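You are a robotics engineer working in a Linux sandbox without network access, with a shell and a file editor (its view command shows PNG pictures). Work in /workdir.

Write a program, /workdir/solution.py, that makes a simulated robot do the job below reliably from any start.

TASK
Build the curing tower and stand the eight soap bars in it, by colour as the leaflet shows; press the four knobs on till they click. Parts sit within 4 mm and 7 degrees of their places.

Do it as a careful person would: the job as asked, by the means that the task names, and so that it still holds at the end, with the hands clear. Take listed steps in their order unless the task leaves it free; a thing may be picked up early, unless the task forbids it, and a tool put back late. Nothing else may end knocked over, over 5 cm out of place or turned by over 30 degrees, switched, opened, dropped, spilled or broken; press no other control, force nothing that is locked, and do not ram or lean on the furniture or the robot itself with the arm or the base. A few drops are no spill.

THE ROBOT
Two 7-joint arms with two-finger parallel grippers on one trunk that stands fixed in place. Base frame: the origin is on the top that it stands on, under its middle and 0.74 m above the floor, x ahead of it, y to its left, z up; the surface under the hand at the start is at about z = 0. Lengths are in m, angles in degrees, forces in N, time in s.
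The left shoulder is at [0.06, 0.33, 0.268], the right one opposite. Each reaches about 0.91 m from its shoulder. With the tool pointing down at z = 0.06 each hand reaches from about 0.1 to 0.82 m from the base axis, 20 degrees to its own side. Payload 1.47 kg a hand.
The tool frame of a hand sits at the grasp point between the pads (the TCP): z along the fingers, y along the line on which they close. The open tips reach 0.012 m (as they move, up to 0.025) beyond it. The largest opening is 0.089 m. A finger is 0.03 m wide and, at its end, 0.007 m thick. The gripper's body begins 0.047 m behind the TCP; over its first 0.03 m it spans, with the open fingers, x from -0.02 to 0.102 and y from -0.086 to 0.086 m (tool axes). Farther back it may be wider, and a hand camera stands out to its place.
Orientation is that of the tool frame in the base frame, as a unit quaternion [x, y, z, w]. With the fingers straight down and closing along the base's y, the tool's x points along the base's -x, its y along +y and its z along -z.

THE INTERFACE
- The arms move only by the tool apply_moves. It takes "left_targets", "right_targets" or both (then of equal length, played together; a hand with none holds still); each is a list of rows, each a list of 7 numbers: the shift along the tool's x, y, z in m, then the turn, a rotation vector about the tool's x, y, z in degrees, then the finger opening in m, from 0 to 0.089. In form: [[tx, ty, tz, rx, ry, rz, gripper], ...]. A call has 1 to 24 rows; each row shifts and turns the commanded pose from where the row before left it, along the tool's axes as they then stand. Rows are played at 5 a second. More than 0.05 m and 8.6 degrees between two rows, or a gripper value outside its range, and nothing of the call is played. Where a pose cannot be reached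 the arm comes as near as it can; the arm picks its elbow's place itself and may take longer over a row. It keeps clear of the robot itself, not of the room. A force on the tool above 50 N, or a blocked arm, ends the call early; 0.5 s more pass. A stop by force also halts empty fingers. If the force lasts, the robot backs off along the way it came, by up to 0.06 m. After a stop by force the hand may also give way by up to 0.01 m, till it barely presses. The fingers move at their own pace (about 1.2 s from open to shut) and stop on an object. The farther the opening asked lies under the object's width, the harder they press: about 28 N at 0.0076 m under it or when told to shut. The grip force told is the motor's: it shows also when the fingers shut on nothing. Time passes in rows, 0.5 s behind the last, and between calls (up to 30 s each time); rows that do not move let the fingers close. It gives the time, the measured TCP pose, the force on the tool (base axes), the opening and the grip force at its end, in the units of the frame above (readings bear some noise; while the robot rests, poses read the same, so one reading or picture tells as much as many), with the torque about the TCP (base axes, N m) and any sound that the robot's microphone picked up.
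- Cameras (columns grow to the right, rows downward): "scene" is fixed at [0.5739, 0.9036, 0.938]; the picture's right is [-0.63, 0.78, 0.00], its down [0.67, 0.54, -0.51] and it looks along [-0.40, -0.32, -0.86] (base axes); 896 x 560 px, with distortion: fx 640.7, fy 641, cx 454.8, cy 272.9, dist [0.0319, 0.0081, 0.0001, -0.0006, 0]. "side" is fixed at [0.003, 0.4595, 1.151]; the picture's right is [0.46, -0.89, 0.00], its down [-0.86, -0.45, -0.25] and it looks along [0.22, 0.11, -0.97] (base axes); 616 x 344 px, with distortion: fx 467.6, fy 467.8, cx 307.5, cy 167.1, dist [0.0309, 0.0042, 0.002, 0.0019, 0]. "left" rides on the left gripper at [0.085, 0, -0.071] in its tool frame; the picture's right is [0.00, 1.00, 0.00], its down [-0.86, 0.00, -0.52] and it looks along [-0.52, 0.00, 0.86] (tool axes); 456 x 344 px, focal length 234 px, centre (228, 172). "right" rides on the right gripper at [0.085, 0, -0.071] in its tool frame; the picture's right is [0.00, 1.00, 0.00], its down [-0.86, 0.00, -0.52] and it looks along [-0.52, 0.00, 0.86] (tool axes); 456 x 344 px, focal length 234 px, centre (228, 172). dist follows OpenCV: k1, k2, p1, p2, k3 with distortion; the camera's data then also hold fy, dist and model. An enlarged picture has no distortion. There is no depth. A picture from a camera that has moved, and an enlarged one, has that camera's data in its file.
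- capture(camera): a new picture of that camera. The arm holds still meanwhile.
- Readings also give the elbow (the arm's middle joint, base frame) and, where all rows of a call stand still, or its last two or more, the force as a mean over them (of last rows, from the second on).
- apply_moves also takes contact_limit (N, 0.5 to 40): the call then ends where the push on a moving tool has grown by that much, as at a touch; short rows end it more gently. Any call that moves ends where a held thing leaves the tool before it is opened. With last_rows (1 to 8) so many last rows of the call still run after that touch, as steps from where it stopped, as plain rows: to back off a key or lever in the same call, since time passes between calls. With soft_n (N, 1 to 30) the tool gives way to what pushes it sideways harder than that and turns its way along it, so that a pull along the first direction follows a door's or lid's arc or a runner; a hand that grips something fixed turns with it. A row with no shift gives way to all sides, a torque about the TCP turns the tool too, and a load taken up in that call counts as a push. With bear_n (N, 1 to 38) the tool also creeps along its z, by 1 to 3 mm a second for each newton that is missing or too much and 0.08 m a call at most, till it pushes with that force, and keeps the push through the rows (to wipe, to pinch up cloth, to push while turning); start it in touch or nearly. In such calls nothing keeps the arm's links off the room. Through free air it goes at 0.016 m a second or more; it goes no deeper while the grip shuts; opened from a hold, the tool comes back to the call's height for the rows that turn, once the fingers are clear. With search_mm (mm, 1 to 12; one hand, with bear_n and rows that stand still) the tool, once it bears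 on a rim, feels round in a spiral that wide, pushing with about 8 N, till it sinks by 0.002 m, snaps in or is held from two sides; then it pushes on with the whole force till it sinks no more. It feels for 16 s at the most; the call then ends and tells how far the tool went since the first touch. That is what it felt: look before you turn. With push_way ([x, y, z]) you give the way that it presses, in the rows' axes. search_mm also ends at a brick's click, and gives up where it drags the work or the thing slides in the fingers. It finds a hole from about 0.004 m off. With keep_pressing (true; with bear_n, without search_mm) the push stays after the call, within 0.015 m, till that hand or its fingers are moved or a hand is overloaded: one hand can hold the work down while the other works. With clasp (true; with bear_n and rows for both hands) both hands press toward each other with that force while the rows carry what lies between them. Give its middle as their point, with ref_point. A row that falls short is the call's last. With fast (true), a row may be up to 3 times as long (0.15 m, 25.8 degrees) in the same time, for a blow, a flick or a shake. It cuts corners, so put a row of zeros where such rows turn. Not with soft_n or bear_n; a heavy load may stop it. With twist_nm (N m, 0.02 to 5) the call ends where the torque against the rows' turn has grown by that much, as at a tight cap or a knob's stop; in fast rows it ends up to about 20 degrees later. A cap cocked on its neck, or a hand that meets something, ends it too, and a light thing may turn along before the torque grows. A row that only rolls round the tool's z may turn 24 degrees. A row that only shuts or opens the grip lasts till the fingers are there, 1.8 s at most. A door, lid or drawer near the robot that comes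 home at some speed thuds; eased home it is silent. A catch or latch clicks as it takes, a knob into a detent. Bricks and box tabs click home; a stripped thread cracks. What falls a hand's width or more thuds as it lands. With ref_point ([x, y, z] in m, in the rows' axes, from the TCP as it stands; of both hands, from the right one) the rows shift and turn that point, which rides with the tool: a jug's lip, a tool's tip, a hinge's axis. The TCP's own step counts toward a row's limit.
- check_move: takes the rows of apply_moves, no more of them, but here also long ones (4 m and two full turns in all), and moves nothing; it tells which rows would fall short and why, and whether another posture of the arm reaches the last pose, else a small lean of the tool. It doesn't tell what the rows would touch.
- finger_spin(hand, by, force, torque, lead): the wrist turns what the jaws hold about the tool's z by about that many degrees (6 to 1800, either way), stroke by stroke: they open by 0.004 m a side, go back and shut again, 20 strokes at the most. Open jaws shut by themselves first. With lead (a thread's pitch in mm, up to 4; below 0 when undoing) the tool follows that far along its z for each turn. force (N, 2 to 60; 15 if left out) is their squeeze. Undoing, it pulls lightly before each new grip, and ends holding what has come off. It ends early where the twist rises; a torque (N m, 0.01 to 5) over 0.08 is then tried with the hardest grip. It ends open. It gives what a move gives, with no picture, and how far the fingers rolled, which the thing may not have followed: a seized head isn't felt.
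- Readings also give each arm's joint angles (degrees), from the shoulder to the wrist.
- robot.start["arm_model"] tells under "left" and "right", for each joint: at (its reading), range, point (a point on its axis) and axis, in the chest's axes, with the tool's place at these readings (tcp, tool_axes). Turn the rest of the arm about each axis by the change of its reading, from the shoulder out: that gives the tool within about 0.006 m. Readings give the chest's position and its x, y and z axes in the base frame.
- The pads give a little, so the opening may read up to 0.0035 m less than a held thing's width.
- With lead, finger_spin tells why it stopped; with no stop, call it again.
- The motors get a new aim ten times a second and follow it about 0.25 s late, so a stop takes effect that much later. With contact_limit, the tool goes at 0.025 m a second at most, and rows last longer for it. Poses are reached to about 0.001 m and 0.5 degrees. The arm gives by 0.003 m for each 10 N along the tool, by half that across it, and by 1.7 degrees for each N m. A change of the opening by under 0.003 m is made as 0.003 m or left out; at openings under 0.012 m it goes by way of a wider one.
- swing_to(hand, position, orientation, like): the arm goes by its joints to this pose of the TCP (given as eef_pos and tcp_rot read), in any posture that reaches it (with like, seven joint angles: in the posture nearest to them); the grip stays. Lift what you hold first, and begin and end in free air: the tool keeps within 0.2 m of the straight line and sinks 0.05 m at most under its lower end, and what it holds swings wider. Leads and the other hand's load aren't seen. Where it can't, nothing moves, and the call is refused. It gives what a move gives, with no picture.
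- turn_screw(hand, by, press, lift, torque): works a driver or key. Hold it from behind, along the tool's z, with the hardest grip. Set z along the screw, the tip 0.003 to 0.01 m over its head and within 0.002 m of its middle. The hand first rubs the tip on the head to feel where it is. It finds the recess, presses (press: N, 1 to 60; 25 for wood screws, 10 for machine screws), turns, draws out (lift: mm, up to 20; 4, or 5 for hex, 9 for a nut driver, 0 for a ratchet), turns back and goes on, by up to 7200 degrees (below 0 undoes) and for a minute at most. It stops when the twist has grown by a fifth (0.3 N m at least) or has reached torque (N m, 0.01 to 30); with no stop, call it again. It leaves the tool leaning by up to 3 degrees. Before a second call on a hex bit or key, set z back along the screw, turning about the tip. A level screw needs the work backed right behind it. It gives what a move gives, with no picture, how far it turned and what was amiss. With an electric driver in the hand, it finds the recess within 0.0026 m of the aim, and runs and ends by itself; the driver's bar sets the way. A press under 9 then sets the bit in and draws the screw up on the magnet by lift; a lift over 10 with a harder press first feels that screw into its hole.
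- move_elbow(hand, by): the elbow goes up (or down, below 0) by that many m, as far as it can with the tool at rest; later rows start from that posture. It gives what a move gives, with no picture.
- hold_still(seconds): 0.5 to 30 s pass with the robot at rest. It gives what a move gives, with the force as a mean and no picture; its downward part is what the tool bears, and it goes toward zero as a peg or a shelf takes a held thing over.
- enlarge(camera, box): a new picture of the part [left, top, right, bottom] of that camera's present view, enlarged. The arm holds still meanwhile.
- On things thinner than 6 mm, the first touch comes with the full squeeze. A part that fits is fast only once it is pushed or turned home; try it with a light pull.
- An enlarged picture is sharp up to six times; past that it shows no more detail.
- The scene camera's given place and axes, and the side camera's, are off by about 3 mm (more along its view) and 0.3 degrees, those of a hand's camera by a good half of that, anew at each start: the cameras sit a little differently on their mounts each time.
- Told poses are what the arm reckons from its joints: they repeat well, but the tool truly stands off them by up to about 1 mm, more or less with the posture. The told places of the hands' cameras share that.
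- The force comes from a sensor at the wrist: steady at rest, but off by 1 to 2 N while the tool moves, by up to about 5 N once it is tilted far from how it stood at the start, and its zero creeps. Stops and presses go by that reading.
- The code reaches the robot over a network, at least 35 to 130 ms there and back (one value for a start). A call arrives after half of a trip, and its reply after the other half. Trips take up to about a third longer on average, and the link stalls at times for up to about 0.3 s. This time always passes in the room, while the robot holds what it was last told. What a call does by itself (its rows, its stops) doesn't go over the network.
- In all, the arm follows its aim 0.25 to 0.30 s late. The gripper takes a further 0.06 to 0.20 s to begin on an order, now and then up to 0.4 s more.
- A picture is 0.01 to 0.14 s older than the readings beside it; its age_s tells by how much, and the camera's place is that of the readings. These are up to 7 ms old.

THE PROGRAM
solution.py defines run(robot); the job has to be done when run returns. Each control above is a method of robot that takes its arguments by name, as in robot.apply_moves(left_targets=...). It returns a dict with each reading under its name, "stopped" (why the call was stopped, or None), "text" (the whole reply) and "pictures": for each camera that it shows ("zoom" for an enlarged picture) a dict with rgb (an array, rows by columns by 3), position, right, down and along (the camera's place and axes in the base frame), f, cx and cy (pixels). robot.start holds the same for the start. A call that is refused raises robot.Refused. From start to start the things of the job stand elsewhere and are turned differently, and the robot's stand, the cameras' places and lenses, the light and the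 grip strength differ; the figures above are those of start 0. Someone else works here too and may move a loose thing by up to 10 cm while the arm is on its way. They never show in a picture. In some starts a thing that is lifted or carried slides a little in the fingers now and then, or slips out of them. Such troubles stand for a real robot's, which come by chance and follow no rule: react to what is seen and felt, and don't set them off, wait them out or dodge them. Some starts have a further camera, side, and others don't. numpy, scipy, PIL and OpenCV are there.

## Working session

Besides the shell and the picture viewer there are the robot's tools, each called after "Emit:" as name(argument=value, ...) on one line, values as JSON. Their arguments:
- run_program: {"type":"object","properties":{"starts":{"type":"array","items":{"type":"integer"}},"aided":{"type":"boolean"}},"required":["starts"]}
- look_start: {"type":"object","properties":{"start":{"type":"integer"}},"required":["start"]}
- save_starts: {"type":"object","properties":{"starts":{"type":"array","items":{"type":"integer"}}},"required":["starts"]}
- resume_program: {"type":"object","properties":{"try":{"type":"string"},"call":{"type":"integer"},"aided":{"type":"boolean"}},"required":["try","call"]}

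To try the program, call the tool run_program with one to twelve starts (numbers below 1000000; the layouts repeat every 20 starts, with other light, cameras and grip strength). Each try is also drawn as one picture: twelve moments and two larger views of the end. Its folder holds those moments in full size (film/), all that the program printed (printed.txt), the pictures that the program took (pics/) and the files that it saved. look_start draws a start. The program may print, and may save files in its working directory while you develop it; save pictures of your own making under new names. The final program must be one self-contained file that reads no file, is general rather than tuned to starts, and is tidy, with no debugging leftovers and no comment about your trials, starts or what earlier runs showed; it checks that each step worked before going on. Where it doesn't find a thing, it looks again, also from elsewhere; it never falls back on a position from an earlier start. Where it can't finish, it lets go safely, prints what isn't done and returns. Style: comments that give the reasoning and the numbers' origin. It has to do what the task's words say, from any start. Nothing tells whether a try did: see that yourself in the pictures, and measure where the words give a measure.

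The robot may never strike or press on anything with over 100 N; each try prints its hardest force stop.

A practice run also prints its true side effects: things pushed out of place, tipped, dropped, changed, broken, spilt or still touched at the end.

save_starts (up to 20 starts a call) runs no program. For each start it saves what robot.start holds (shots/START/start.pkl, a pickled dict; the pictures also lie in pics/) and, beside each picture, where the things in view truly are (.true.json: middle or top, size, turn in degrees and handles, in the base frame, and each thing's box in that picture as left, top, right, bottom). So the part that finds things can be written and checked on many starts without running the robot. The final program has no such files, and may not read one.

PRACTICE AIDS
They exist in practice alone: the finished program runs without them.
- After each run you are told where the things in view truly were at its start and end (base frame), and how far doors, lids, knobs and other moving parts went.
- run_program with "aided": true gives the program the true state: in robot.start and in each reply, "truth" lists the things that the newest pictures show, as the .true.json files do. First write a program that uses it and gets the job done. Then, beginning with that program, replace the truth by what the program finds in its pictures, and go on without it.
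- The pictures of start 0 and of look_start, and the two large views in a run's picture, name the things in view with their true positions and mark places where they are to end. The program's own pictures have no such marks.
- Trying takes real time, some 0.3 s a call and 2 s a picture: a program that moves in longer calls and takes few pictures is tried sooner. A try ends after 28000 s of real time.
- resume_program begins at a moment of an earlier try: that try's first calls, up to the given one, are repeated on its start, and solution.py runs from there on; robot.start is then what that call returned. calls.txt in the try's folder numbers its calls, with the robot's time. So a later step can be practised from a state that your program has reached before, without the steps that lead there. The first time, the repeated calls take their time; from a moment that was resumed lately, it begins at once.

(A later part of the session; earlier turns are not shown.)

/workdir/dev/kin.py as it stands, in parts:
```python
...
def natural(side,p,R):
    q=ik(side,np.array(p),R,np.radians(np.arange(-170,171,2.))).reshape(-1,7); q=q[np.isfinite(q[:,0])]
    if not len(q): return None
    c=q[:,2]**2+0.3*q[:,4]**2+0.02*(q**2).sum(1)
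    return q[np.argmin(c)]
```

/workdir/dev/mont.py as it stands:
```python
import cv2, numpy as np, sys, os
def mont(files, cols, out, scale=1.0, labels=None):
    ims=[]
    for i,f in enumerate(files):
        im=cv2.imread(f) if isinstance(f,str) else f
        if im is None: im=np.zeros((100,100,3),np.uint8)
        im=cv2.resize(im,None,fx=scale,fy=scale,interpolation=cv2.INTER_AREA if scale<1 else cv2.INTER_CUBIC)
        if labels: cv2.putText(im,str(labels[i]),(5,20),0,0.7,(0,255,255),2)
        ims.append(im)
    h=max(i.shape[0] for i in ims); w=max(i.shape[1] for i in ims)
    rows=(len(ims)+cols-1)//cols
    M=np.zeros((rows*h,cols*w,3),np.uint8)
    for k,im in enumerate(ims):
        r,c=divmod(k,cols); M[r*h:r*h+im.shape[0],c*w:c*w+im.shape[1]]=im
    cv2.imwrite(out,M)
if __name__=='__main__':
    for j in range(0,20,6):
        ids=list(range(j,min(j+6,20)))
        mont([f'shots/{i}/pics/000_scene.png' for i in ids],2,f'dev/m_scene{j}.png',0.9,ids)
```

View /workdir/dev/v.png

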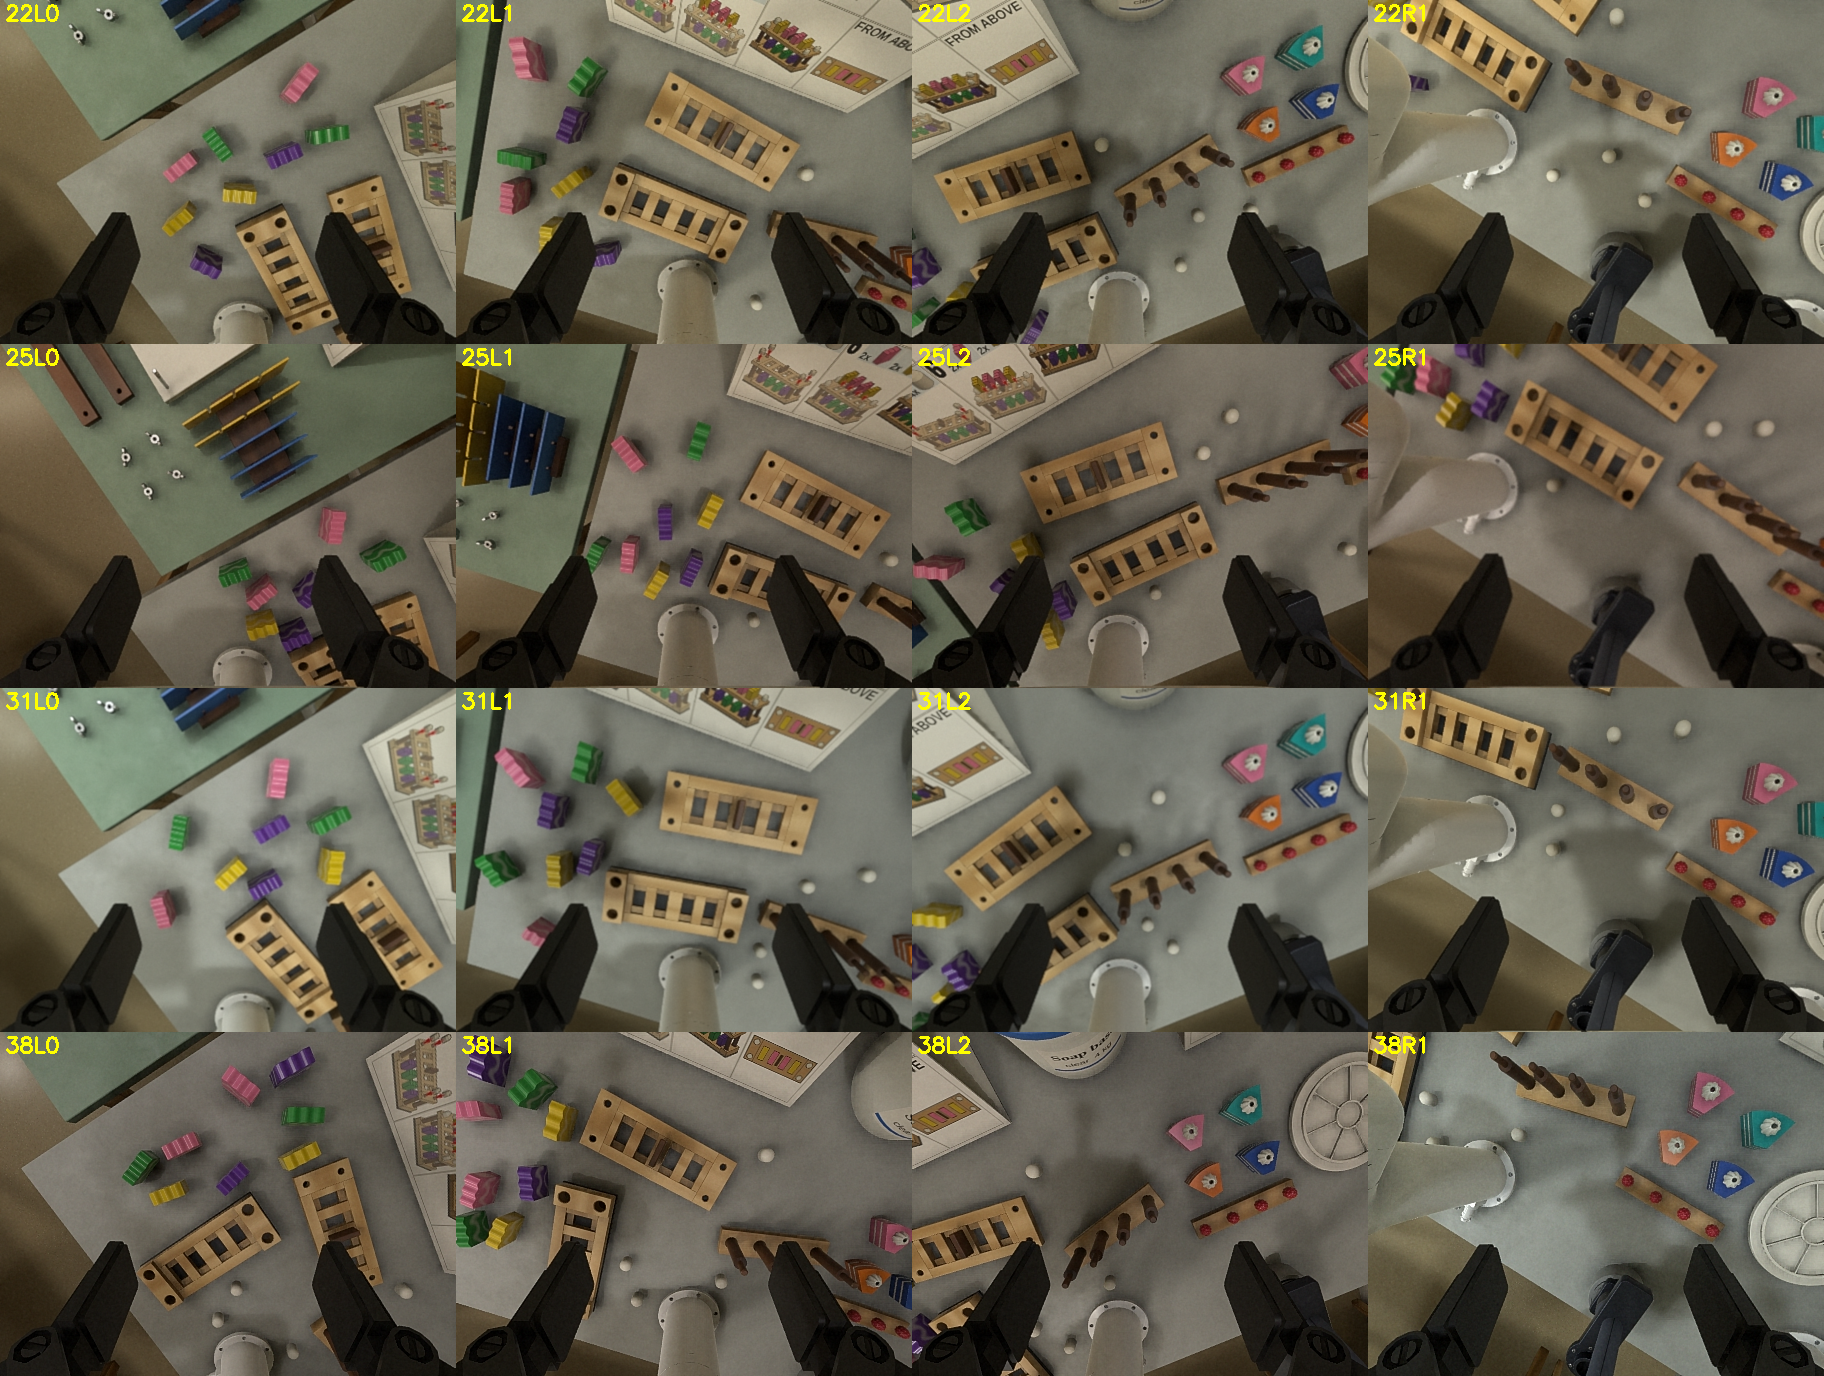

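```bash
cd /workdir; cat > dev/lib1.py <<'E'
import numpy as np, cv2, json, pickle
from scipy.spatial.transform import Rotation as Rot
np.set_printoptions(precision=2,suppress=True,linewidth=200)
def down(yaw=0.,tilt=0.):
    R0=np.diag([-1.,1.,-1.])
    return Rot.from_euler('z',yaw,degrees=True).as_matrix()@R0@Rot.from_euler('y',tilt,degrees=True).as_matrix()
class Arm:
    def __init__(s,robot,side):
        s.r=robot; s.side=side; s.take(robot.start); s.g=0.089; s.cp=s.p.copy(); s.cR=s.R.copy()
    def take(s,d):
        s.last=d
        s.p=np.array(d[s.side+'_eef_pos']); s.R=Rot.from_quat(d[s.side+'_tcp_rot']).as_matrix()
        s.F=np.array(d[s.side+'_wrist_force']); s.Tq=np.array(d[s.side+'_wrist_torque']); s.w=d[s.side+'_grip_width']
    def show(s,tag):
        d=s.last
        print(tag,'t',d['time_s'],'p',s.p*1000,'err',(s.p-s.cp)*1000,'F',s.F,'T',s.Tq*100,'w',s.w,d[s.side+'_grip_force'],d['stopped'],[ (k,d[k]) for k in d if 'sound' in k or 'heard' in k])
    def swing(s,p,R):
        q=natural(s.side,p,R)
        d=s.r.swing_to(hand=s.side,position=list(map(float,p)),orientation=[float(v) for v in Rot.from_matrix(R).as_quat()],like=[float(v) for v in np.degrees(q)])
        s.take(d); s.cp=np.array(p,float); s.cR=R
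        if d['stopped']: print(d['stopped'])
    def go(s,p=None,R=None,g=None,step=0.03,still=0,**kw):
        p=s.cp if p is None else np.array(p,float); R=s.cR if R is None else R; s.g=s.g if g is None else g
        rv=Rot.from_matrix(s.cR.T@R).as_rotvec()
        n=int(max(1,np.ceil(np.linalg.norm(p-s.cp)/step),np.ceil(np.degrees(np.linalg.norm(rv))/8)))
        out=[];Rc=s.cR.copy()
        for i in range(n):
            out.append([float(v) for v in [*(Rc.T@(p-s.cp)/n),*np.degrees(rv/n),s.g]]); Rc=Rc@Rot.from_rotvec(rv/n).as_matrix()
        out+=[[0,0,0,0,0,0,s.g]]*still
        d=s.r.apply_moves(**{s.side+'_targets':out},**kw); s.take(d); s.cp=p.copy(); s.cR=R
        if d['stopped'] or 'bear_n' in kw: s.cp=s.p.copy()
        return d
    def shot(s,name,box=None):
        d=s.r.capture(camera=s.side) if box is None else s.r.enlarge(camera=s.side,box=box)
        p=d['pictures'][s.side if box is None else 'zoom']; p['truth']=d.get('truth'); p['read']={k:v for k,v in s.last.items() if k not in('pictures','truth','text')}
        cv2.imwrite(name+'.png',p['rgb'][:,:,::-1]); pickle.dump(p,open(name+'.pkl','wb'))
E
cat > dev/e1.py <<'E'
def run(robot):
    L=Arm(robot,'left'); R=Arm(robot,'right')
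    R.swing([0.4,-0.4,0.36],down(170))
    L.swing([0.39,0.781,0.15],down(-115)); L.go(g=0.04)
    L.go([0.39,0.781,0.075]); L.shot('pre'); L.go([0.39,0.781,0.052],contact_limit=4); L.show('down')
    L.go(g=0.016); L.show('grip'); print(L.last['text']); print(L.last.keys())
    L.go([0.39,0.781,0.15]); L.show('up'); L.shot('held')
    L.swing([0.215,0.566,0.15],down(180))
    for dx,dy in [(0,0),(0,1.5),(0,-1.5),(0,3),(1.5,0),(3,0),(-3,0)]:
        x,y=0.215+dx/1000,0.566+dy/1000
        L.go([x,y,0.09]); L.show(f'above {dx} {dy}')
        if (dx,dy)==(0,0): L.shot('above')
        L.go([x,y,0.058],contact_limit=3,step=0.003); L.show('  in')
        if (dx,dy)==(0,0): print(L.last['text'])
        L.go(still=3); L.show('  rest')
        L.go([x,y,0.09]); 
    L.go([0.2175,0.5685,0.078]); L.show('off')
    L.go(still=4,bear_n=6,search_mm=5); L.show('search'); print(L.last['text'])
    L.go(still=3); L.show('  rest')
    L.go(g=0.028); L.show('open'); L.go(L.cp+[0,0,0.08]); L.shot('after')
E
cat dev/kin.py dev/lib1.py dev/e1.py > solution.py
```

```text
(no output)
```

Emit:
run_program(starts=[0], aided=true)

```text
start 0: the program ran to its end; ended at 65 s after 45 calls; force stops 0; side effects: none; picture: runs/009_start0/film.png
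truly, at the start (base frame, m): tower base middle [0.215, 0.5, 0.017], turned -90.0 degrees; slatted shelf middle [0.359, 0.511, 0.019], turned -97.0 degrees; tower post middle [0.24, 0.306, 0.066], turned -90.0 degrees; tower post middle [0.24, 0.254, 0.066], turned -90.0 degrees; tower post middle [0.24, 0.202, 0.066], turned -90.0 degrees; tower post middle [0.24, 0.15, 0.066], turned -90.0 degrees; purple soap bar middle [0.098, 0.617, 0.024], turned -63.0 degrees; green soap bar middle [0.368, 0.701, 0.024], turned -133.0 degrees; green soap bar middle [0.071, 0.744, 0.024], turned 135.0 degrees; purple soap bar middle [0.39, 0.781, 0.024], turned 155.0 degrees; yellow soap bar middle [0.179, 0.754, 0.024], turned -112.0 degrees; pink soap bar middle [0.268, 0.84, 0.024], turned -87.0 degrees; pink soap bar middle [0.159, 0.687, 0.024], turned -115.0 degrees; yellow soap bar middle [0.251, 0.658, 0.024], turned -89.0 degrees; post knob middle [0.09, 0.446, 0.012], turned 23.0 degrees; post knob middle [0.34, 0.319, 0.012], turned -11.0 degrees
truly, at the end (base frame, m): tower base middle [0.215, 0.5, 0.017], turned -90.0 degrees; slatted shelf middle [0.359, 0.511, 0.019], turned -97.0 degrees; tower post middle [0.24, 0.306, 0.066], turned -90.0 degrees; tower post middle [0.24, 0.254, 0.066], turned -90.0 degrees; tower post middle [0.24, 0.202, 0.066], turned -90.0 degrees; tower post middle [0.24, 0.15, 0.066], turned -90.0 degrees; purple soap bar middle [0.098, 0.617, 0.024], turned -63.0 degrees; green soap bar middle [0.368, 0.701, 0.024], turned -133.0 degrees; green soap bar middle [0.071, 0.744, 0.024], turned 135.0 degrees; purple soap bar middle [0.215, 0.566, 0.041], turned 90.0 degrees; yellow soap bar middle [0.179, 0.754, 0.024], turned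 -112.0 degrees; pink soap bar middle [0.268, 0.84, 0.024], turned -87.0 degrees; pink soap bar middle [0.159, 0.687, 0.024], turned -115.0 degrees; yellow soap bar middle [0.251, 0.658, 0.024], turned -89.0 degrees; post knob middle [0.09, 0.446, 0.012], turned 23.0 degrees; post knob middle [0.34, 0.319, 0.012], turned -11.0 degrees
.  -1. ] T [-1.  3. -1.] w 0.022 16.7 None []
  in t 48.3 p [218.  566.1  75.3] err [0. 0. 0.] F [ 0.  -0.1  0.1] T [-3. -1. -1.] w 0.022 16.5 stopped in row 7 (left hand): the force on the tool changed by as much as was asked; the commanded pose now lies on the row's line, as far along as the tool got []
  rest t 49.8 p [218.1 566.2  75.3] err [0.1 0.1 0. ] F [ 0.1  0.1 -0.4] T [-3.  2.  0.] w 0.022 16.8 None []
above -3 0 t 51.5 p [212.2 564.9  90.7] err [ 0.2 -1.1  0.7] F [ 0.2  0.  -0.5] T [1. 3. 0.] w 0.022 16.6 None []
  in t 53.6 p [212.6 566.2  75.2] err [0. 0. 0.] F [ 0.7  0.  -0.7] T [ 0.  1. -1.] w 0.022 17.0 stopped in row 7 (left hand): the force on the tool changed by as much as was asked; the commanded pose now lies on the row's line, as far along as the tool got []
  rest t 55.1 p [212.6 566.3  75.3] err [0.  0.1 0.1] F [ 0.2 -0.1 -0.7] T [0. 2. 0.] w 0.022 16.9 None []
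off t 56.8 p [217.1 567.6  77.4] err [-0.4 -0.9 -0.6] F [ 0.  -0.2 -0.9] T [2. 1. 0.] w 0.022 16.3 None []
search t 60.5 p [215.3 566.   68.5] err [0. 0. 0.] F [-0.1  0.1  0.2] T [ 0. -2.  0.] w 0.022 16.4 stopped in row 5 (left hand): it sank and bears again, or is held from two sides; the commanded pose is now the measured one []
time_s: 60.5
left_eef_pos: [0.2153, 0.566, 0.0685]
left_tcp_rot: [1.0, -0.001, -0.004, 0.0]
left_wrist_force: [-0.1, 0.1, 0.2]
left_mean force: [-1.31, -0.97, 3.72]
left_wrist_torque: [0.0, -0.02, 0.0]
left_grip_width: 0.022
left_grip_force: 16.4
left_joint angles: [-50.7, -18.3, -6.7, 165.7, -4.6, 32.9, -53.3]
left_elbow: [0.0281, 0.301, 0.5631]
right_eef_pos: [0.4001, -0.3998, 0.3597]
right_tcp_rot: [0.996, -0.085, -0.002, -0.002]
right_wrist_force: [0.1, 0.1, 0.0]
right_mean force: [0.07, -0.01, 0.09]
right_wrist_torque: [-0.01, 0.02, 0.0]
right_grip_width: 0.0887
right_grip_force: 0.0
right_joint angles: [-12.4, -24.8, 0.5, 119.2, 0.4, 85.8, -2.3]
right_elbow: [-0.014, -0.3129, 0.556]
left joints allow a turn about the tool's z of: [160.0, -280.0]
the left tool went since the first touch: [-0.0016, -0.0021, -0.0063]
chest position: [-0.0001, -0.0, 0.2679]
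chest axes: [[1.0, 0.0, 0.0], [0.0, 1.0, 0.0], [0.0, 0.0, 1.0]]
stopped in row 5 (left hand): it sank and bears again, or is held from two sides; the commanded pose is now the measured one
  rest t 62.0 p [215.3 566.   68.5] err [0. 0. 0.] F [ 0.  -0.2 -0.1] T [0. 0. 0.] w 0.022 16.6 None []
open t 63.6 p [215.3 566.   68.5] err [0. 0. 0.] F [ 0.3  0.  -0.1] T [0. 4. 0.] w 0.0284 0.2 None []
```

```bash
cd /workdir; cat runs/009_start0/printed.txt | cut -c1-260 | grep -v '^right_\|^chest' | head -70; python3 -c "
import sys; sys.path.insert(0,'dev')
from mont import mont
mont([f'runs/009_start0/{n}.png' for n in ('pre','held','above','after')],2,'dev/v.png',1.5)"
```

```text
down t 12.3 p [389.7 781.1  51.6] err [-0.3  0.1 -0.4] F [0.2 0.  0. ] T [0. 3. 0.] w 0.0396 0.0 None []
grip t 14.5 p [389.6 781.1  51.6] err [-0.4  0.1 -0.4] F [ 0.2 -0.1  0.2] T [0. 5. 0.] w 0.022 17.1 None []
time_s: 14.5
left_eef_pos: [0.3896, 0.7811, 0.0516]
left_tcp_rot: [0.842, 0.539, -0.001, 0.002]
left_wrist_force: [0.2, -0.1, 0.2]
left_mean force: [0.13, 0.01, 0.04]
left_wrist_torque: [0.0, 0.05, 0.0]
left_grip_width: 0.022
left_grip_force: 17.1
left_joint angles: [-49.1, 30.2, -5.2, 106.6, 4.0, 43.5, 8.7]
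left_elbow: [0.182, 0.4789, 0.495]
left joints allow a turn about the tool's z of: [220.0, -200.0]
dict_keys(['stopped', 'text', 'time_s', 'left_eef_pos', 'left_tcp_rot', 'left_wrist_force', 'left_mean force', 'left_wrist_torque', 'left_grip_width', 'left_grip_force', 'left_joint angles', 'left_elbow', 'right_eef_pos', 'right_tcp_rot', 'right_wrist_force', 
up t 15.9 p [389.6 780.7 149.4] err [-0.4 -0.3 -0.6] F [ 0.1  0.2 -1.1] T [-4.  1.  0.] w 0.022 16.4 None []
above 0 0 t 19.4 p [214.8 566.1  90.1] err [-0.2  0.1  0.1] F [ 0.2  0.3 -0.4] T [-5.  4. -2.] w 0.022 16.7 None []
  in t 21.7 p [215.  566.4  73.4] err [0. 0. 0.] F [ 0.2  0.1 -1.1] T [-2.  4.  0.] w 0.022 16.7 stopped in row 8 (left hand): the force on the tool changed by as much as was asked; the commanded pose now lies on the row's line, as far along as the tool got []
time_s: 21.7
left_eef_pos: [0.215, 0.5664, 0.0734]
left_tcp_rot: [1.0, 0.003, -0.001, 0.0]
left_wrist_force: [0.2, 0.1, -1.1]
left_wrist_torque: [-0.02, 0.04, 0.0]
left_grip_width: 0.022
left_grip_force: 16.7
left_joint angles: [-52.8, -19.5, -4.4, 165.6, -2.9, 33.9, -54.4]
left_elbow: [0.0271, 0.2939, 0.562]
left joints allow a turn about the tool's z of: [160.0, -280.0]
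stopped in row 8 (left hand): the force on the tool changed by as much as was asked; the commanded pose now lies on the row's line, as far along as the tool got
  rest t 23.2 p [215.1 566.5  73.5] err [0.1 0.1 0.1] F [ 0.1  0.1 -1. ] T [-2.  3.  0.] w 0.022 16.6 None []
above 0 1.5 t 24.9 p [215.3 567.1  90. ] err [ 0.3 -0.4  0. ] F [ 0.1  0.1 -1. ] T [-2.  2. -1.] w 0.022 16.5 None []
  in t 27.1 p [214.8 566.5  72.9] err [0. 0. 0.] F [ 0.1  0.1 -0.9] T [-4.  3.  0.] w 0.022 16.3 stopped in row 8 (left hand): the force on the tool changed by as much as was asked; the commanded pose now lies on the row's line, as far along as the tool got []
  rest t 28.5 p [214.8 566.5  73. ] err [0.  0.  0.1] F [ 0.   0.  -0.9] T [-4.  1.  0.] w 0.022 16.5 None []
above 0 -1.5 t 30.3 p [215.  565.1  90.4] err [0.  0.6 0.4] F [ 0.   0.  -0.9] T [-1.  1.  0.] w 0.022 15.8 None []
  in t 32.5 p [215.2 565.4  73.4] err [0. 0. 0.] F [ 0.  1. -1.] T [ 3.  4. -3.] w 0.022 16.4 stopped in row 8 (left hand): the force on the tool changed by as much as was asked; the commanded pose now lies on the row's line, as far along as the tool got []
  rest t 34.0 p [215.3 565.4  73.5] err [0.1 0.  0.1] F [ 0.   0.7 -0.9] T [-1.  1. -1.] w 0.022 16.4 None []
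above 0 3 t 35.7 p [214.9 568.5  90.2] err [-0.1 -0.5  0.2] F [ 0.   0.  -0.7] T [ 1.  0. -1.] w 0.022 16.2 None []
  in t 37.8 p [215.2 568.2  75. ] err [0. 0. 0.] F [ 0.3 -0.6 -0.3] T [-2.  0. -1.] w 0.022 16.7 stopped in row 7 (left hand): the force on the tool changed by as much as was asked; the commanded pose now lies on the row's line, as far along as the tool got []
  rest t 39.2 p [215.2 568.3  75.1] err [0.  0.1 0.1] F [ 0.  -0.7 -0.5] T [-3. -1. -2.] w 0.022 16.2 None []
above 1.5 0 t 41.0 p [216.1 566.4  90. ] err [-0.4  0.4  0. ] F [ 0.   0.  -0.8] T [-1.  1. -1.] w 0.022 16.3 None []
  in t 43.0 p [216.1 566.9  74.3] err [0. 0. 0.] F [-0.8  0.2  0.1] T [-2.  4. -1.] w 0.022 16.4 stopped in row 7 (left hand): the force on the tool changed by as much as was asked; the commanded pose now lies on the row's line, as far along as the tool got []
  rest t 44.5 p [216.2 566.9  74.4] err [0.1 0.  0.1] F [-0.6 -0.1 -0.2] T [-2.  4. -1.] w 0.022 16.8 None []
above 3 0 t 46.2 p [218.  565.9  90.2] err [ 0.  -0.1  0.2] F [ 0.2  0.  -1. ] T [-1.  3. -1.] w 0.022 16.7 None []
  in t 48.3 p [218.  566.1  75.3] err [0. 0. 0.] F [ 0.  -0.1  0.1] T [-3. -1. -1.] w 0.022 16.5 stopped in row 7 (left hand): the force on the tool changed by as much as was asked; the commanded pose now lies on the row's line, as far along as the tool got []
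  rest t 49.8 p [218.1 566.2  75.3] err [0.1 0.1 0. ] F [ 0.1  0.1 -0.4] T [-3.  2.  0.] w 0.022 16.8 None []
above -3 0 t 51.5 p [212.2 564.9  90.7] err [ 0.2 -1.1  0.7] F [ 0.2  0.  -0.5] T [1. 3. 0.] w 0.022 16.6 None []
  in t 53.6 p [212.6 566.2  75.2] err [0. 0. 0.] F [ 0.7  0.  -0.7] T [ 0.  1. -1.] w 0.022 17.0 stopped in row 7 (left hand): the force on the tool changed by as much as was asked; the commanded pose now lies on the row's line, as far along as the tool got []
  rest t 55.1 p [212.6 566.3  75.3] err [0.  0.1 0.1] F [ 0.2 -0.1 -0.7] T [0. 2. 0.] w 0.022 16.9 None []
off t 56.8 p [217.1 567.6  77.4] err [-0.4 -0.9 -0.6] F [ 0.  -0.2 -0.9] T [2. 1. 0.] w 0.022 16.3 None []
search t 60.5 p [215.3 566.   68.5] err [0. 0. 0.] F [-0.1  0.1  0.2] T [ 0. -2.  0.] w 0.022 16.4 stopped in row 5 (left hand): it sank and bears again, or is held from two sides; the commanded pose is now the measured one []
time_s: 60.5
left_eef_pos: [0.2153, 0.566, 0.0685]
left_tcp_rot: [1.0, -0.001, -0.004, 0.0]
left_wrist_force: [-0.1, 0.1, 0.2]
left_mean force: [-1.31, -0.97, 3.72]
left_wrist_torque: [0.0, -0.02, 0.0]
left_grip_width: 0.022
left_grip_force: 16.4
left_joint angles: [-50.7, -18.3, -6.7, 165.7, -4.6, 32.9, -53.3]
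left_elbow: [0.0281, 0.301, 0.5631]
left joints allow a turn about the tool's z of: [160.0, -280.0]
the left tool went since the first touch: [-0.0016, -0.0021, -0.0063]
stopped in row 5 (left hand): it sank and bears again, or is held from two sides; the commanded pose is now the measured one
  rest t 62.0 p [215.3 566.   68.5] err [0. 0. 0.] F [ 0.  -0.2 -0.1] T [0. 0. 0.] w 0.022 16.6 None []
open t 63.6 p [215.3 566.   68.5] err [0. 0. 0.] F [ 0.3  0.  -0.1] T [0. 4. 0.] w 0.0284 0.2 None []
```

View /workdir/dev/v.png

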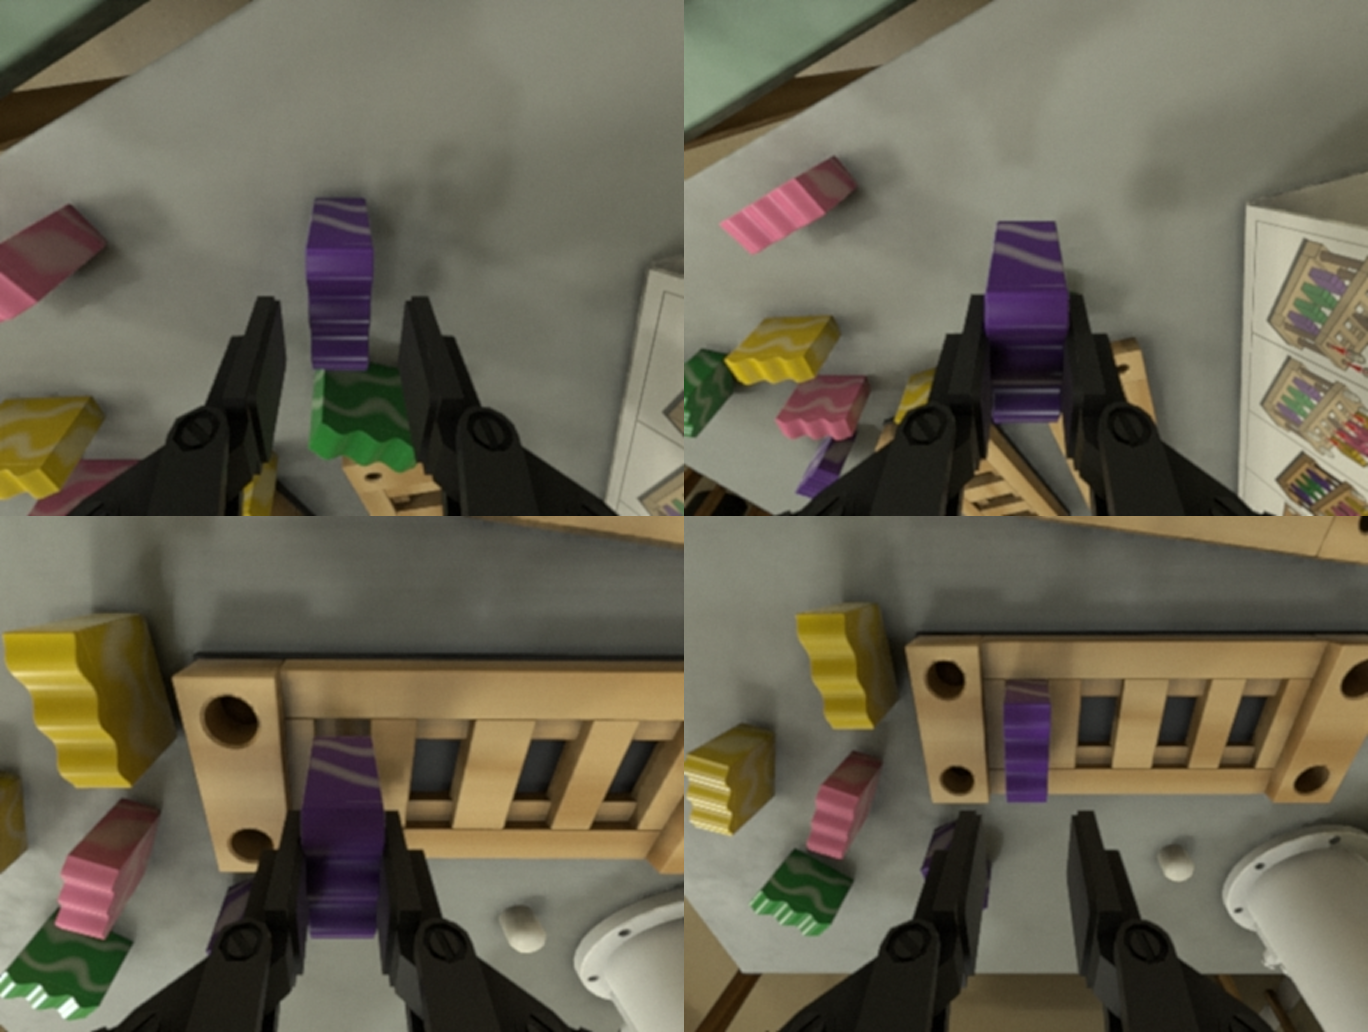

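```bash
cd /workdir; cat > dev/e1.py <<'E'
def profile(L,x,y,z0,z1,dz,fmax):
    for z in np.arange(z0,z1,-dz):
        d=L.go([x,y,z/1000],still=3)
        print(f'  z {z:.1f} p',L.p*1000,'F',np.array(d['left_mean force']),'T',L.Tq*100,[l for l in d['text'].split('\n') if 'hear' in l or 'sound' in l or 'click' in l])
        if L.F[2]>fmax: break
def run(robot):
    L=Arm(robot,'left'); R=Arm(robot,'right')
    R.swing([0.4,-0.4,0.36],down(170))
    L.swing([0.39,0.781,0.15],down(-115)); L.go(g=0.04)
    L.go([0.39,0.781,0.052]); L.go(g=0.012); L.show('grip')
    L.go([0.39,0.781,0.15])
    L.swing([0.215,0.566,0.15],down(180)); L.go([0.215,0.566,0.08])
    profile(L,0.215,0.566,76,55,1,14)
    L.go(L.p); L.go(g=0.028); L.show('open'); L.go(L.cp+[0,0,0.15])
    L.swing([0.24,0.306,0.22],down(180-90)); L.go(g=0.04)
    L.go([0.24,0.306,0.15]); L.shot('prepost'); L.go([0.24,0.306,0.1]); L.go(g=0.01); L.show('grip'); L.go([0.24,0.306,0.22]); L.show('up'); L.shot('heldpost')
    L.swing([0.246,0.608,0.22],down(180)); L.go([0.246,0.608,0.135]); L.shot('abovepost')
    profile(L,0.246,0.608,130,95,1.5,14)
    L.go(L.p); L.go(g=0.04); L.show('open'); L.go(L.cp+[0,0,0.1]); L.shot('after')
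E
cat dev/kin.py dev/lib1.py dev/e1.py > solution.py
```

```text
(no output)
```

Emit:
run_program(starts=[0], aided=true)

```text
start 0: the program ran to its end; ended at 91 s after 63 calls; force stops 0; side effects: none; picture: runs/010_start0/film.png
truly, at the start (base frame, m): tower base middle [0.215, 0.5, 0.017], turned -90.0 degrees; slatted shelf middle [0.359, 0.511, 0.019], turned -97.0 degrees; tower post middle [0.24, 0.306, 0.066], turned -90.0 degrees; tower post middle [0.24, 0.254, 0.066], turned -90.0 degrees; tower post middle [0.24, 0.202, 0.066], turned -90.0 degrees; tower post middle [0.24, 0.15, 0.066], turned -90.0 degrees; purple soap bar middle [0.098, 0.617, 0.024], turned -63.0 degrees; green soap bar middle [0.368, 0.701, 0.024], turned -133.0 degrees; green soap bar middle [0.071, 0.744, 0.024], turned 135.0 degrees; purple soap bar middle [0.39, 0.781, 0.024], turned 155.0 degrees; yellow soap bar middle [0.179, 0.754, 0.024], turned -112.0 degrees; pink soap bar middle [0.268, 0.84, 0.024], turned -87.0 degrees; pink soap bar middle [0.159, 0.687, 0.024], turned -115.0 degrees; yellow soap bar middle [0.251, 0.658, 0.024], turned -89.0 degrees; post knob middle [0.09, 0.446, 0.012], turned 23.0 degrees; post knob middle [0.34, 0.319, 0.012], turned -11.0 degrees
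truly, at the end (base frame, m): tower base middle [0.215, 0.5, 0.017], turned -90.0 degrees; slatted shelf middle [0.359, 0.511, 0.019], turned -97.0 degrees; tower post middle [0.246, 0.608, 0.072], turned 0.0 degrees; tower post middle [0.239, 0.254, 0.066], turned -90.0 degrees; tower post middle [0.24, 0.202, 0.066], turned -90.0 degrees; tower post middle [0.24, 0.15, 0.066], turned -90.0 degrees; purple soap bar middle [0.098, 0.617, 0.024], turned -63.0 degrees; green soap bar middle [0.368, 0.701, 0.024], turned -133.0 degrees; green soap bar middle [0.071, 0.744, 0.024], turned 135.0 degrees; purple soap bar middle [0.215, 0.567, 0.041], turned 90.0 degrees; yellow soap bar middle [0.179, 0.754, 0.024], turned -112.0 degrees; pink soap bar middle [0.268, 0.84, 0.024], turned -87.0 degrees; pink soap bar middle [0.159, 0.687, 0.024], turned -115.0 degrees; yellow soap bar middle [0.251, 0.658, 0.024], turned -89.0 degrees; post knob middle [0.09, 0.446, 0.012], turned 23.0 degrees; post knob middle [0.34, 0.319, 0.012], turned -11.0 degrees
-0.21  2.17] T [-10.   3.  -1.] []
  z 67.0 p [214.6 566.3  68.9] F [-0.25 -0.32  2.75] T [-8.  5. -1.] []
  z 66.0 p [215.2 566.6  69. ] F [-2.21 -0.76  7.09] T [-12.  11.  -3.] []
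  z 65.0 p [215.3 566.7  69. ] F [-1.73 -1.06  8.41] T [-18.  10.  -1.] []
  z 64.0 p [215.3 566.8  69. ] F [-0.43 -2.24  9.9 ] T [-19.   9.   2.] []
  z 63.0 p [215.3 566.9  69. ] F [-1.04 -3.55 12.75] T [-20.   9.   6.] []
  z 62.0 p [215.4 566.9  68.9] F [-1.71 -4.74 15.55] T [-20.  11.   6.] []
open t 40.7 p [215.4 566.8  69. ] err [ 0.  -0.1  0.1] F [ 0.   0.1 -0.1] T [-2.  0. -1.] w 0.0284 0.0 None []
grip t 49.7 p [240.3 305.4  99.8] err [ 0.3 -0.6 -0.2] F [0.2 0.2 0. ] T [-4.  1.  1.] w 0.02 23.2 None []
up t 51.2 p [239.6 305.8 219.6] err [-0.4 -0.2 -0.4] F [-0.1  0.2 -0.4] T [-3. -3. -1.] w 0.02 23.3 None []
  z 130.0 p [245.8 607.9 130.2] F [ 0.08  0.03 -0.38] T [1. 1. 0.] []
  z 128.5 p [245.9 607.8 129.1] F [ 0.18 -0.02 -0.4 ] T [1. 2. 0.] []
  z 127.0 p [245.9 607.7 127.1] F [ 0.15 -0.03 -0.24] T [1. 3. 0.] []
  z 125.5 p [246. 608. 126.] F [ 0.01  0.01 -0.31] T [ 0. -1.  0.] []
  z 124.0 p [246.4 608.2 123.7] F [ 0.05 -0.09 -0.25] T [1. 1. 0.] []
  z 122.5 p [245.8 608.1 122.7] F [-0.04 -0.02 -0.22] T [ 0. -3.  1.] []
  z 121.0 p [246.2 608.2 121.7] F [ 0.18 -0.01 -0.33] T [-1.  4.  0.] []
  z 119.5 p [246.1 608.1 119.5] F [ 0.07  0.05 -0.28] T [-1.  1.  0.] []
  z 118.0 p [246.  608.1 118. ] F [ 0.08 -0.04 -0.45] T [0. 1. 1.] []
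  z 116.5 p [246.2 608.  116.7] F [ 0.2  -0.1  -0.23] T [2. 2. 0.] []
  z 115.0 p [246.1 607.9 115.6] F [ 0.16 -0.15 -0.27] T [3. 2. 0.] []
  z 113.5 p [246.2 608.  113.6] F [ 0.07  0.08 -0.24] T [0. 0. 1.] []
  z 112.0 p [246.2 607.8 112.3] F [ 0.08  0.06 -0.41] T [-1.  0.  1.] []
  z 110.5 p [246.2 608.1 110. ] F [-0.01 -0.02 -0.33] T [2. 0. 1.] []
  z 109.0 p [246.2 608.3 109.2] F [ 0.07 -0.02 -0.39] T [1. 1. 1.] []
  z 107.5 p [246.1 608.1 107.6] F [ 0.05 -0.09 -0.25] T [ 4. -1.  1.] []
  z 106.0 p [246.2 607.7 105.7] F [ 0.06  0.05 -0.05] T [ 3. -1.  1.] []
  z 104.5 p [246.3 607.9 105.7] F [-0.04 -0.25  2.4 ] T [-1.  1.  1.] []
  z 103.0 p [246.5 608.1 105.7] F [-0.43 -0.94  4.78] T [-7.  9.  1.] []
  z 101.5 p [246.5 608.7 105.5] F [-0.48 -1.75  8.7 ] T [-13.  11.   1.] []
  z 100.0 p [246.6 608.8 105.5] F [-0.66 -2.68 10.92] T [-16.  12.   1.] []
  z 98.5 p [247.3 609.1 105.5] F [-1.12 -4.12 14.85] T [-23.  12.   1.] []
open t 89.7 p [247.2 609.  105.6] err [-0.1 -0.1  0.1] F [ 0.4  0.1 -0.2] T [-1.  5.  0.] w 0.0396 0.1 None []
```

```bash
cd /workdir; head -18 runs/010_start0/printed.txt | cut -c1-160; python3 -c "
import sys; sys.path.insert(0,'dev')
from mont import mont
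mont([f'runs/010_start0/{n}.png' for n in ('prepost','heldpost','abovepost','after')],2,'dev/v.png',1.5)"; tail -3 runs/010_start0/calls.txt
```

```text
grip t 11.2 p [390.3 781.3  52. ] err [0.3 0.3 0. ] F [0.2 0.  0.1] T [ 2.  0. -1.] w 0.022 26.7 None []
  z 76.0 p [214.5 566.1  75.8] F [ 0.22  0.01 -0.71] T [-1.  3. -1.] []
  z 75.0 p [214.6 566.2  74.6] F [ 0.14  0.1  -0.67] T [-2.  3.  0.] []
  z 74.0 p [214.6 566.2  74.6] F [ 0.08  0.06 -0.66] T [-1.  2.  0.] []
  z 73.0 p [214.5 566.   73.7] F [ 0.19 -0.02 -0.73] T [-1.  4. -1.] []
  z 72.0 p [214.5 566.2  72.4] F [ 0.25  0.   -0.71] T [1. 6. 0.] []
  z 71.0 p [214.6 566.2  71.1] F [ 0.19  0.01 -0.84] T [-2.  5. -1.] []
  z 70.0 p [214.5 566.2  69.9] F [ 0.17  0.06 -0.7 ] T [-1.  2. -1.] []
  z 69.0 p [214.5 566.2  69. ] F [0.25 0.28 0.02] T [-2.  3. -1.] []
  z 68.0 p [214.5 566.3  68.9] F [-0.19 -0.21  2.17] T [-10.   3.  -1.] []
  z 67.0 p [214.6 566.3  68.9] F [-0.25 -0.32  2.75] T [-8.  5. -1.] []
  z 66.0 p [215.2 566.6  69. ] F [-2.21 -0.76  7.09] T [-12.  11.  -3.] []
  z 65.0 p [215.3 566.7  69. ] F [-1.73 -1.06  8.41] T [-18.  10.  -1.] []
  z 64.0 p [215.3 566.8  69. ] F [-0.43 -2.24  9.9 ] T [-19.   9.   2.] []
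  z 63.0 p [215.3 566.9  69. ] F [-1.04 -3.55 12.75] T [-20.   9.   6.] []
  z 62.0 p [215.4 566.9  68.9] F [-1.71 -4.74 15.55] T [-20.  11.   6.] []
open t 40.7 p [215.4 566.8  69. ] err [ 0.  -0.1  0.1] F [ 0.   0.1 -0.1] T [-2.  0. -1.] w 0.0284 0.0 None []
grip t 49.7 p [240.3 305.4  99.8] err [ 0.3 -0.6 -0.2] F [0.2 0.2 0. ] T [-4.  1.  1.] w 0.02 23.2 None []
61 89.7 s apply_moves
62 91.1 s apply_moves
63 91.2 s capture
```

View /workdir/dev/v.png

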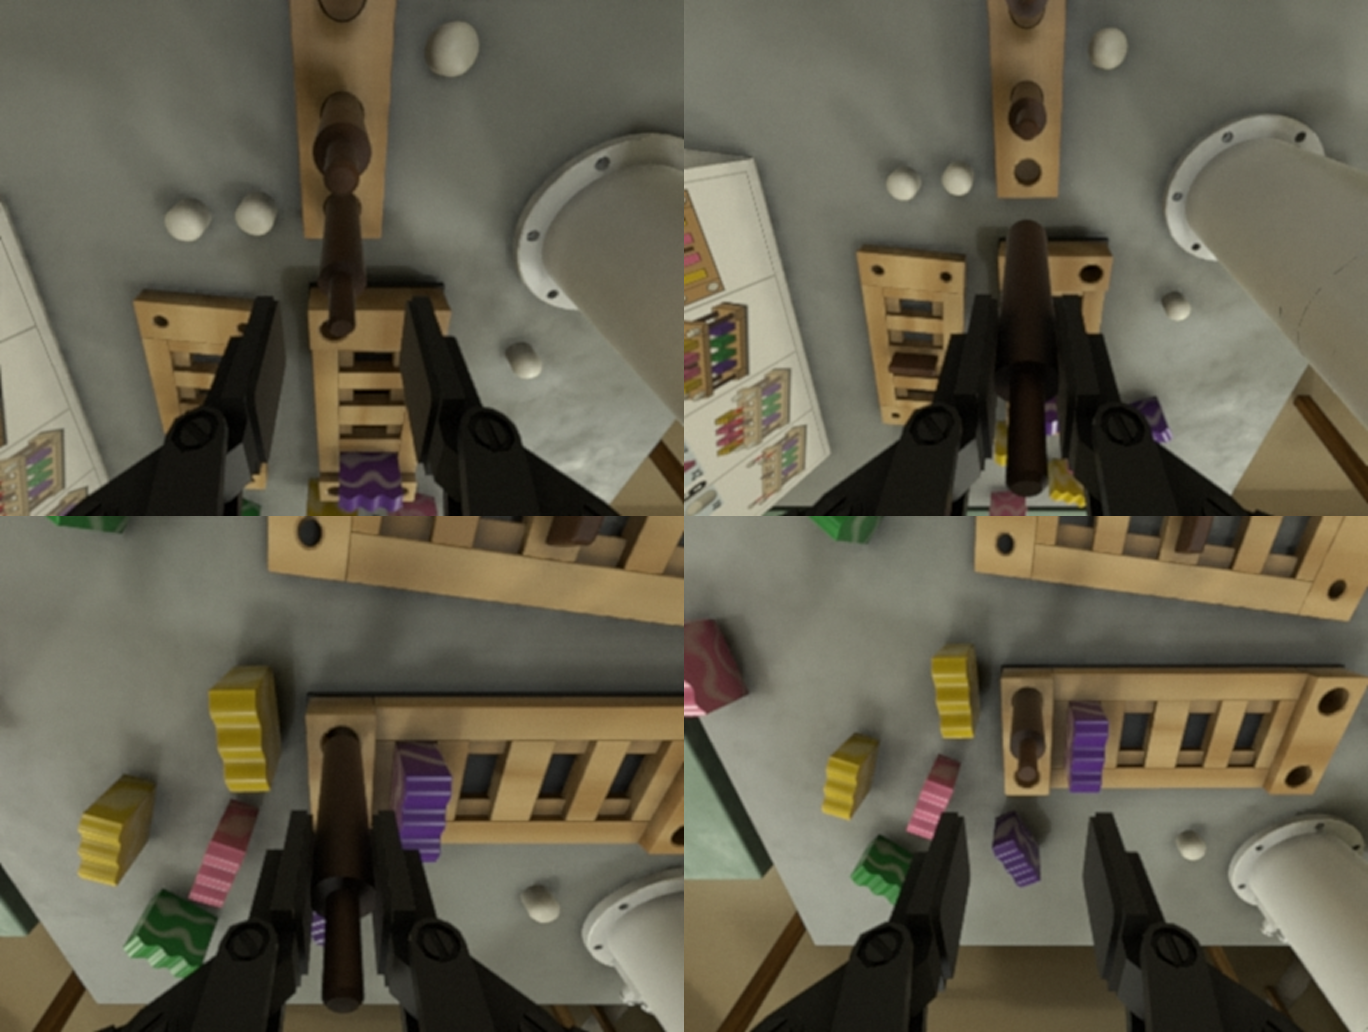

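```bash
cd /workdir
cat > dev/e1.py <<'E'
def extra(d): return [l for l in d['text'].split('\n') if not l.startswith(('left_','right_','chest','time_s','left joints'))]
def profile(L,x,y,z0,z1,dz,fmax):
    for z in np.arange(z0,z1,-dz):
        d=L.go([x,y,z/1000],still=3)
        print(f'  z {z:.1f} p',L.p*1000,'F',np.array(d['left_mean force']),'T',L.Tq*100,extra(d))
        if L.F[2]>fmax: break
def run(robot):
    robot.start=robot.hold_still(seconds=0.5)
    L=Arm(robot,'left'); L.g=0.04
    for k,(py,(sx,sy),yaw,tilt,off) in enumerate([(0.254,(0.184,0.608),90,0,(1.5,0)),(0.202,(0.246,0.392),180,0,(0,2.5)),(0.15,(0.184,0.392),-150,0,(0,0))]):
        L.swing([0.24,py,0.25],down(90,tilt)); L.go([0.24,py,0.1]); L.go(g=0.01); L.go([0.24,py,0.25])
        x,y=sx+off[0]/1000,sy+off[1]/1000
        L.swing([x,y,0.25],down(yaw if k else -90,tilt)); L.go([x,y,0.132]); L.show('above')
        d=L.go([x,y,0.1],step=0.003,soft_n=1.5,contact_limit=8); L.show('in'); print(extra(d))
        if L.p[2]>0.11:
            d=L.go(still=2,bear_n=6,search_mm=5); L.show('search'); print(extra(d))
        L.go(g=0.03); L.go(L.cp+[0,0,0.15],g=0.03); L.go(g=0.04)
    L.swing([0.359,0.511,0.25],down(173)); L.go([0.359,0.511,0.1]); L.shot('preshelf'); L.go([0.359,0.511,0.045]); L.go(g=0); L.show('grip'); L.go([0.359,0.511,0.22]); L.show('up'); L.shot('heldshelf')
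    L.swing([0.215,0.5,0.22],down(180)); L.shot('highshelf'); L.go([0.215,0.5,0.183]); L.shot('aboveshelf')
    profile(L,0.215,0.5,179,140,2,10)
    L.shot('onshelf')
E
cat dev/kin.py dev/lib1.py dev/e1.py > solution.py
```

```text
(no output)
```

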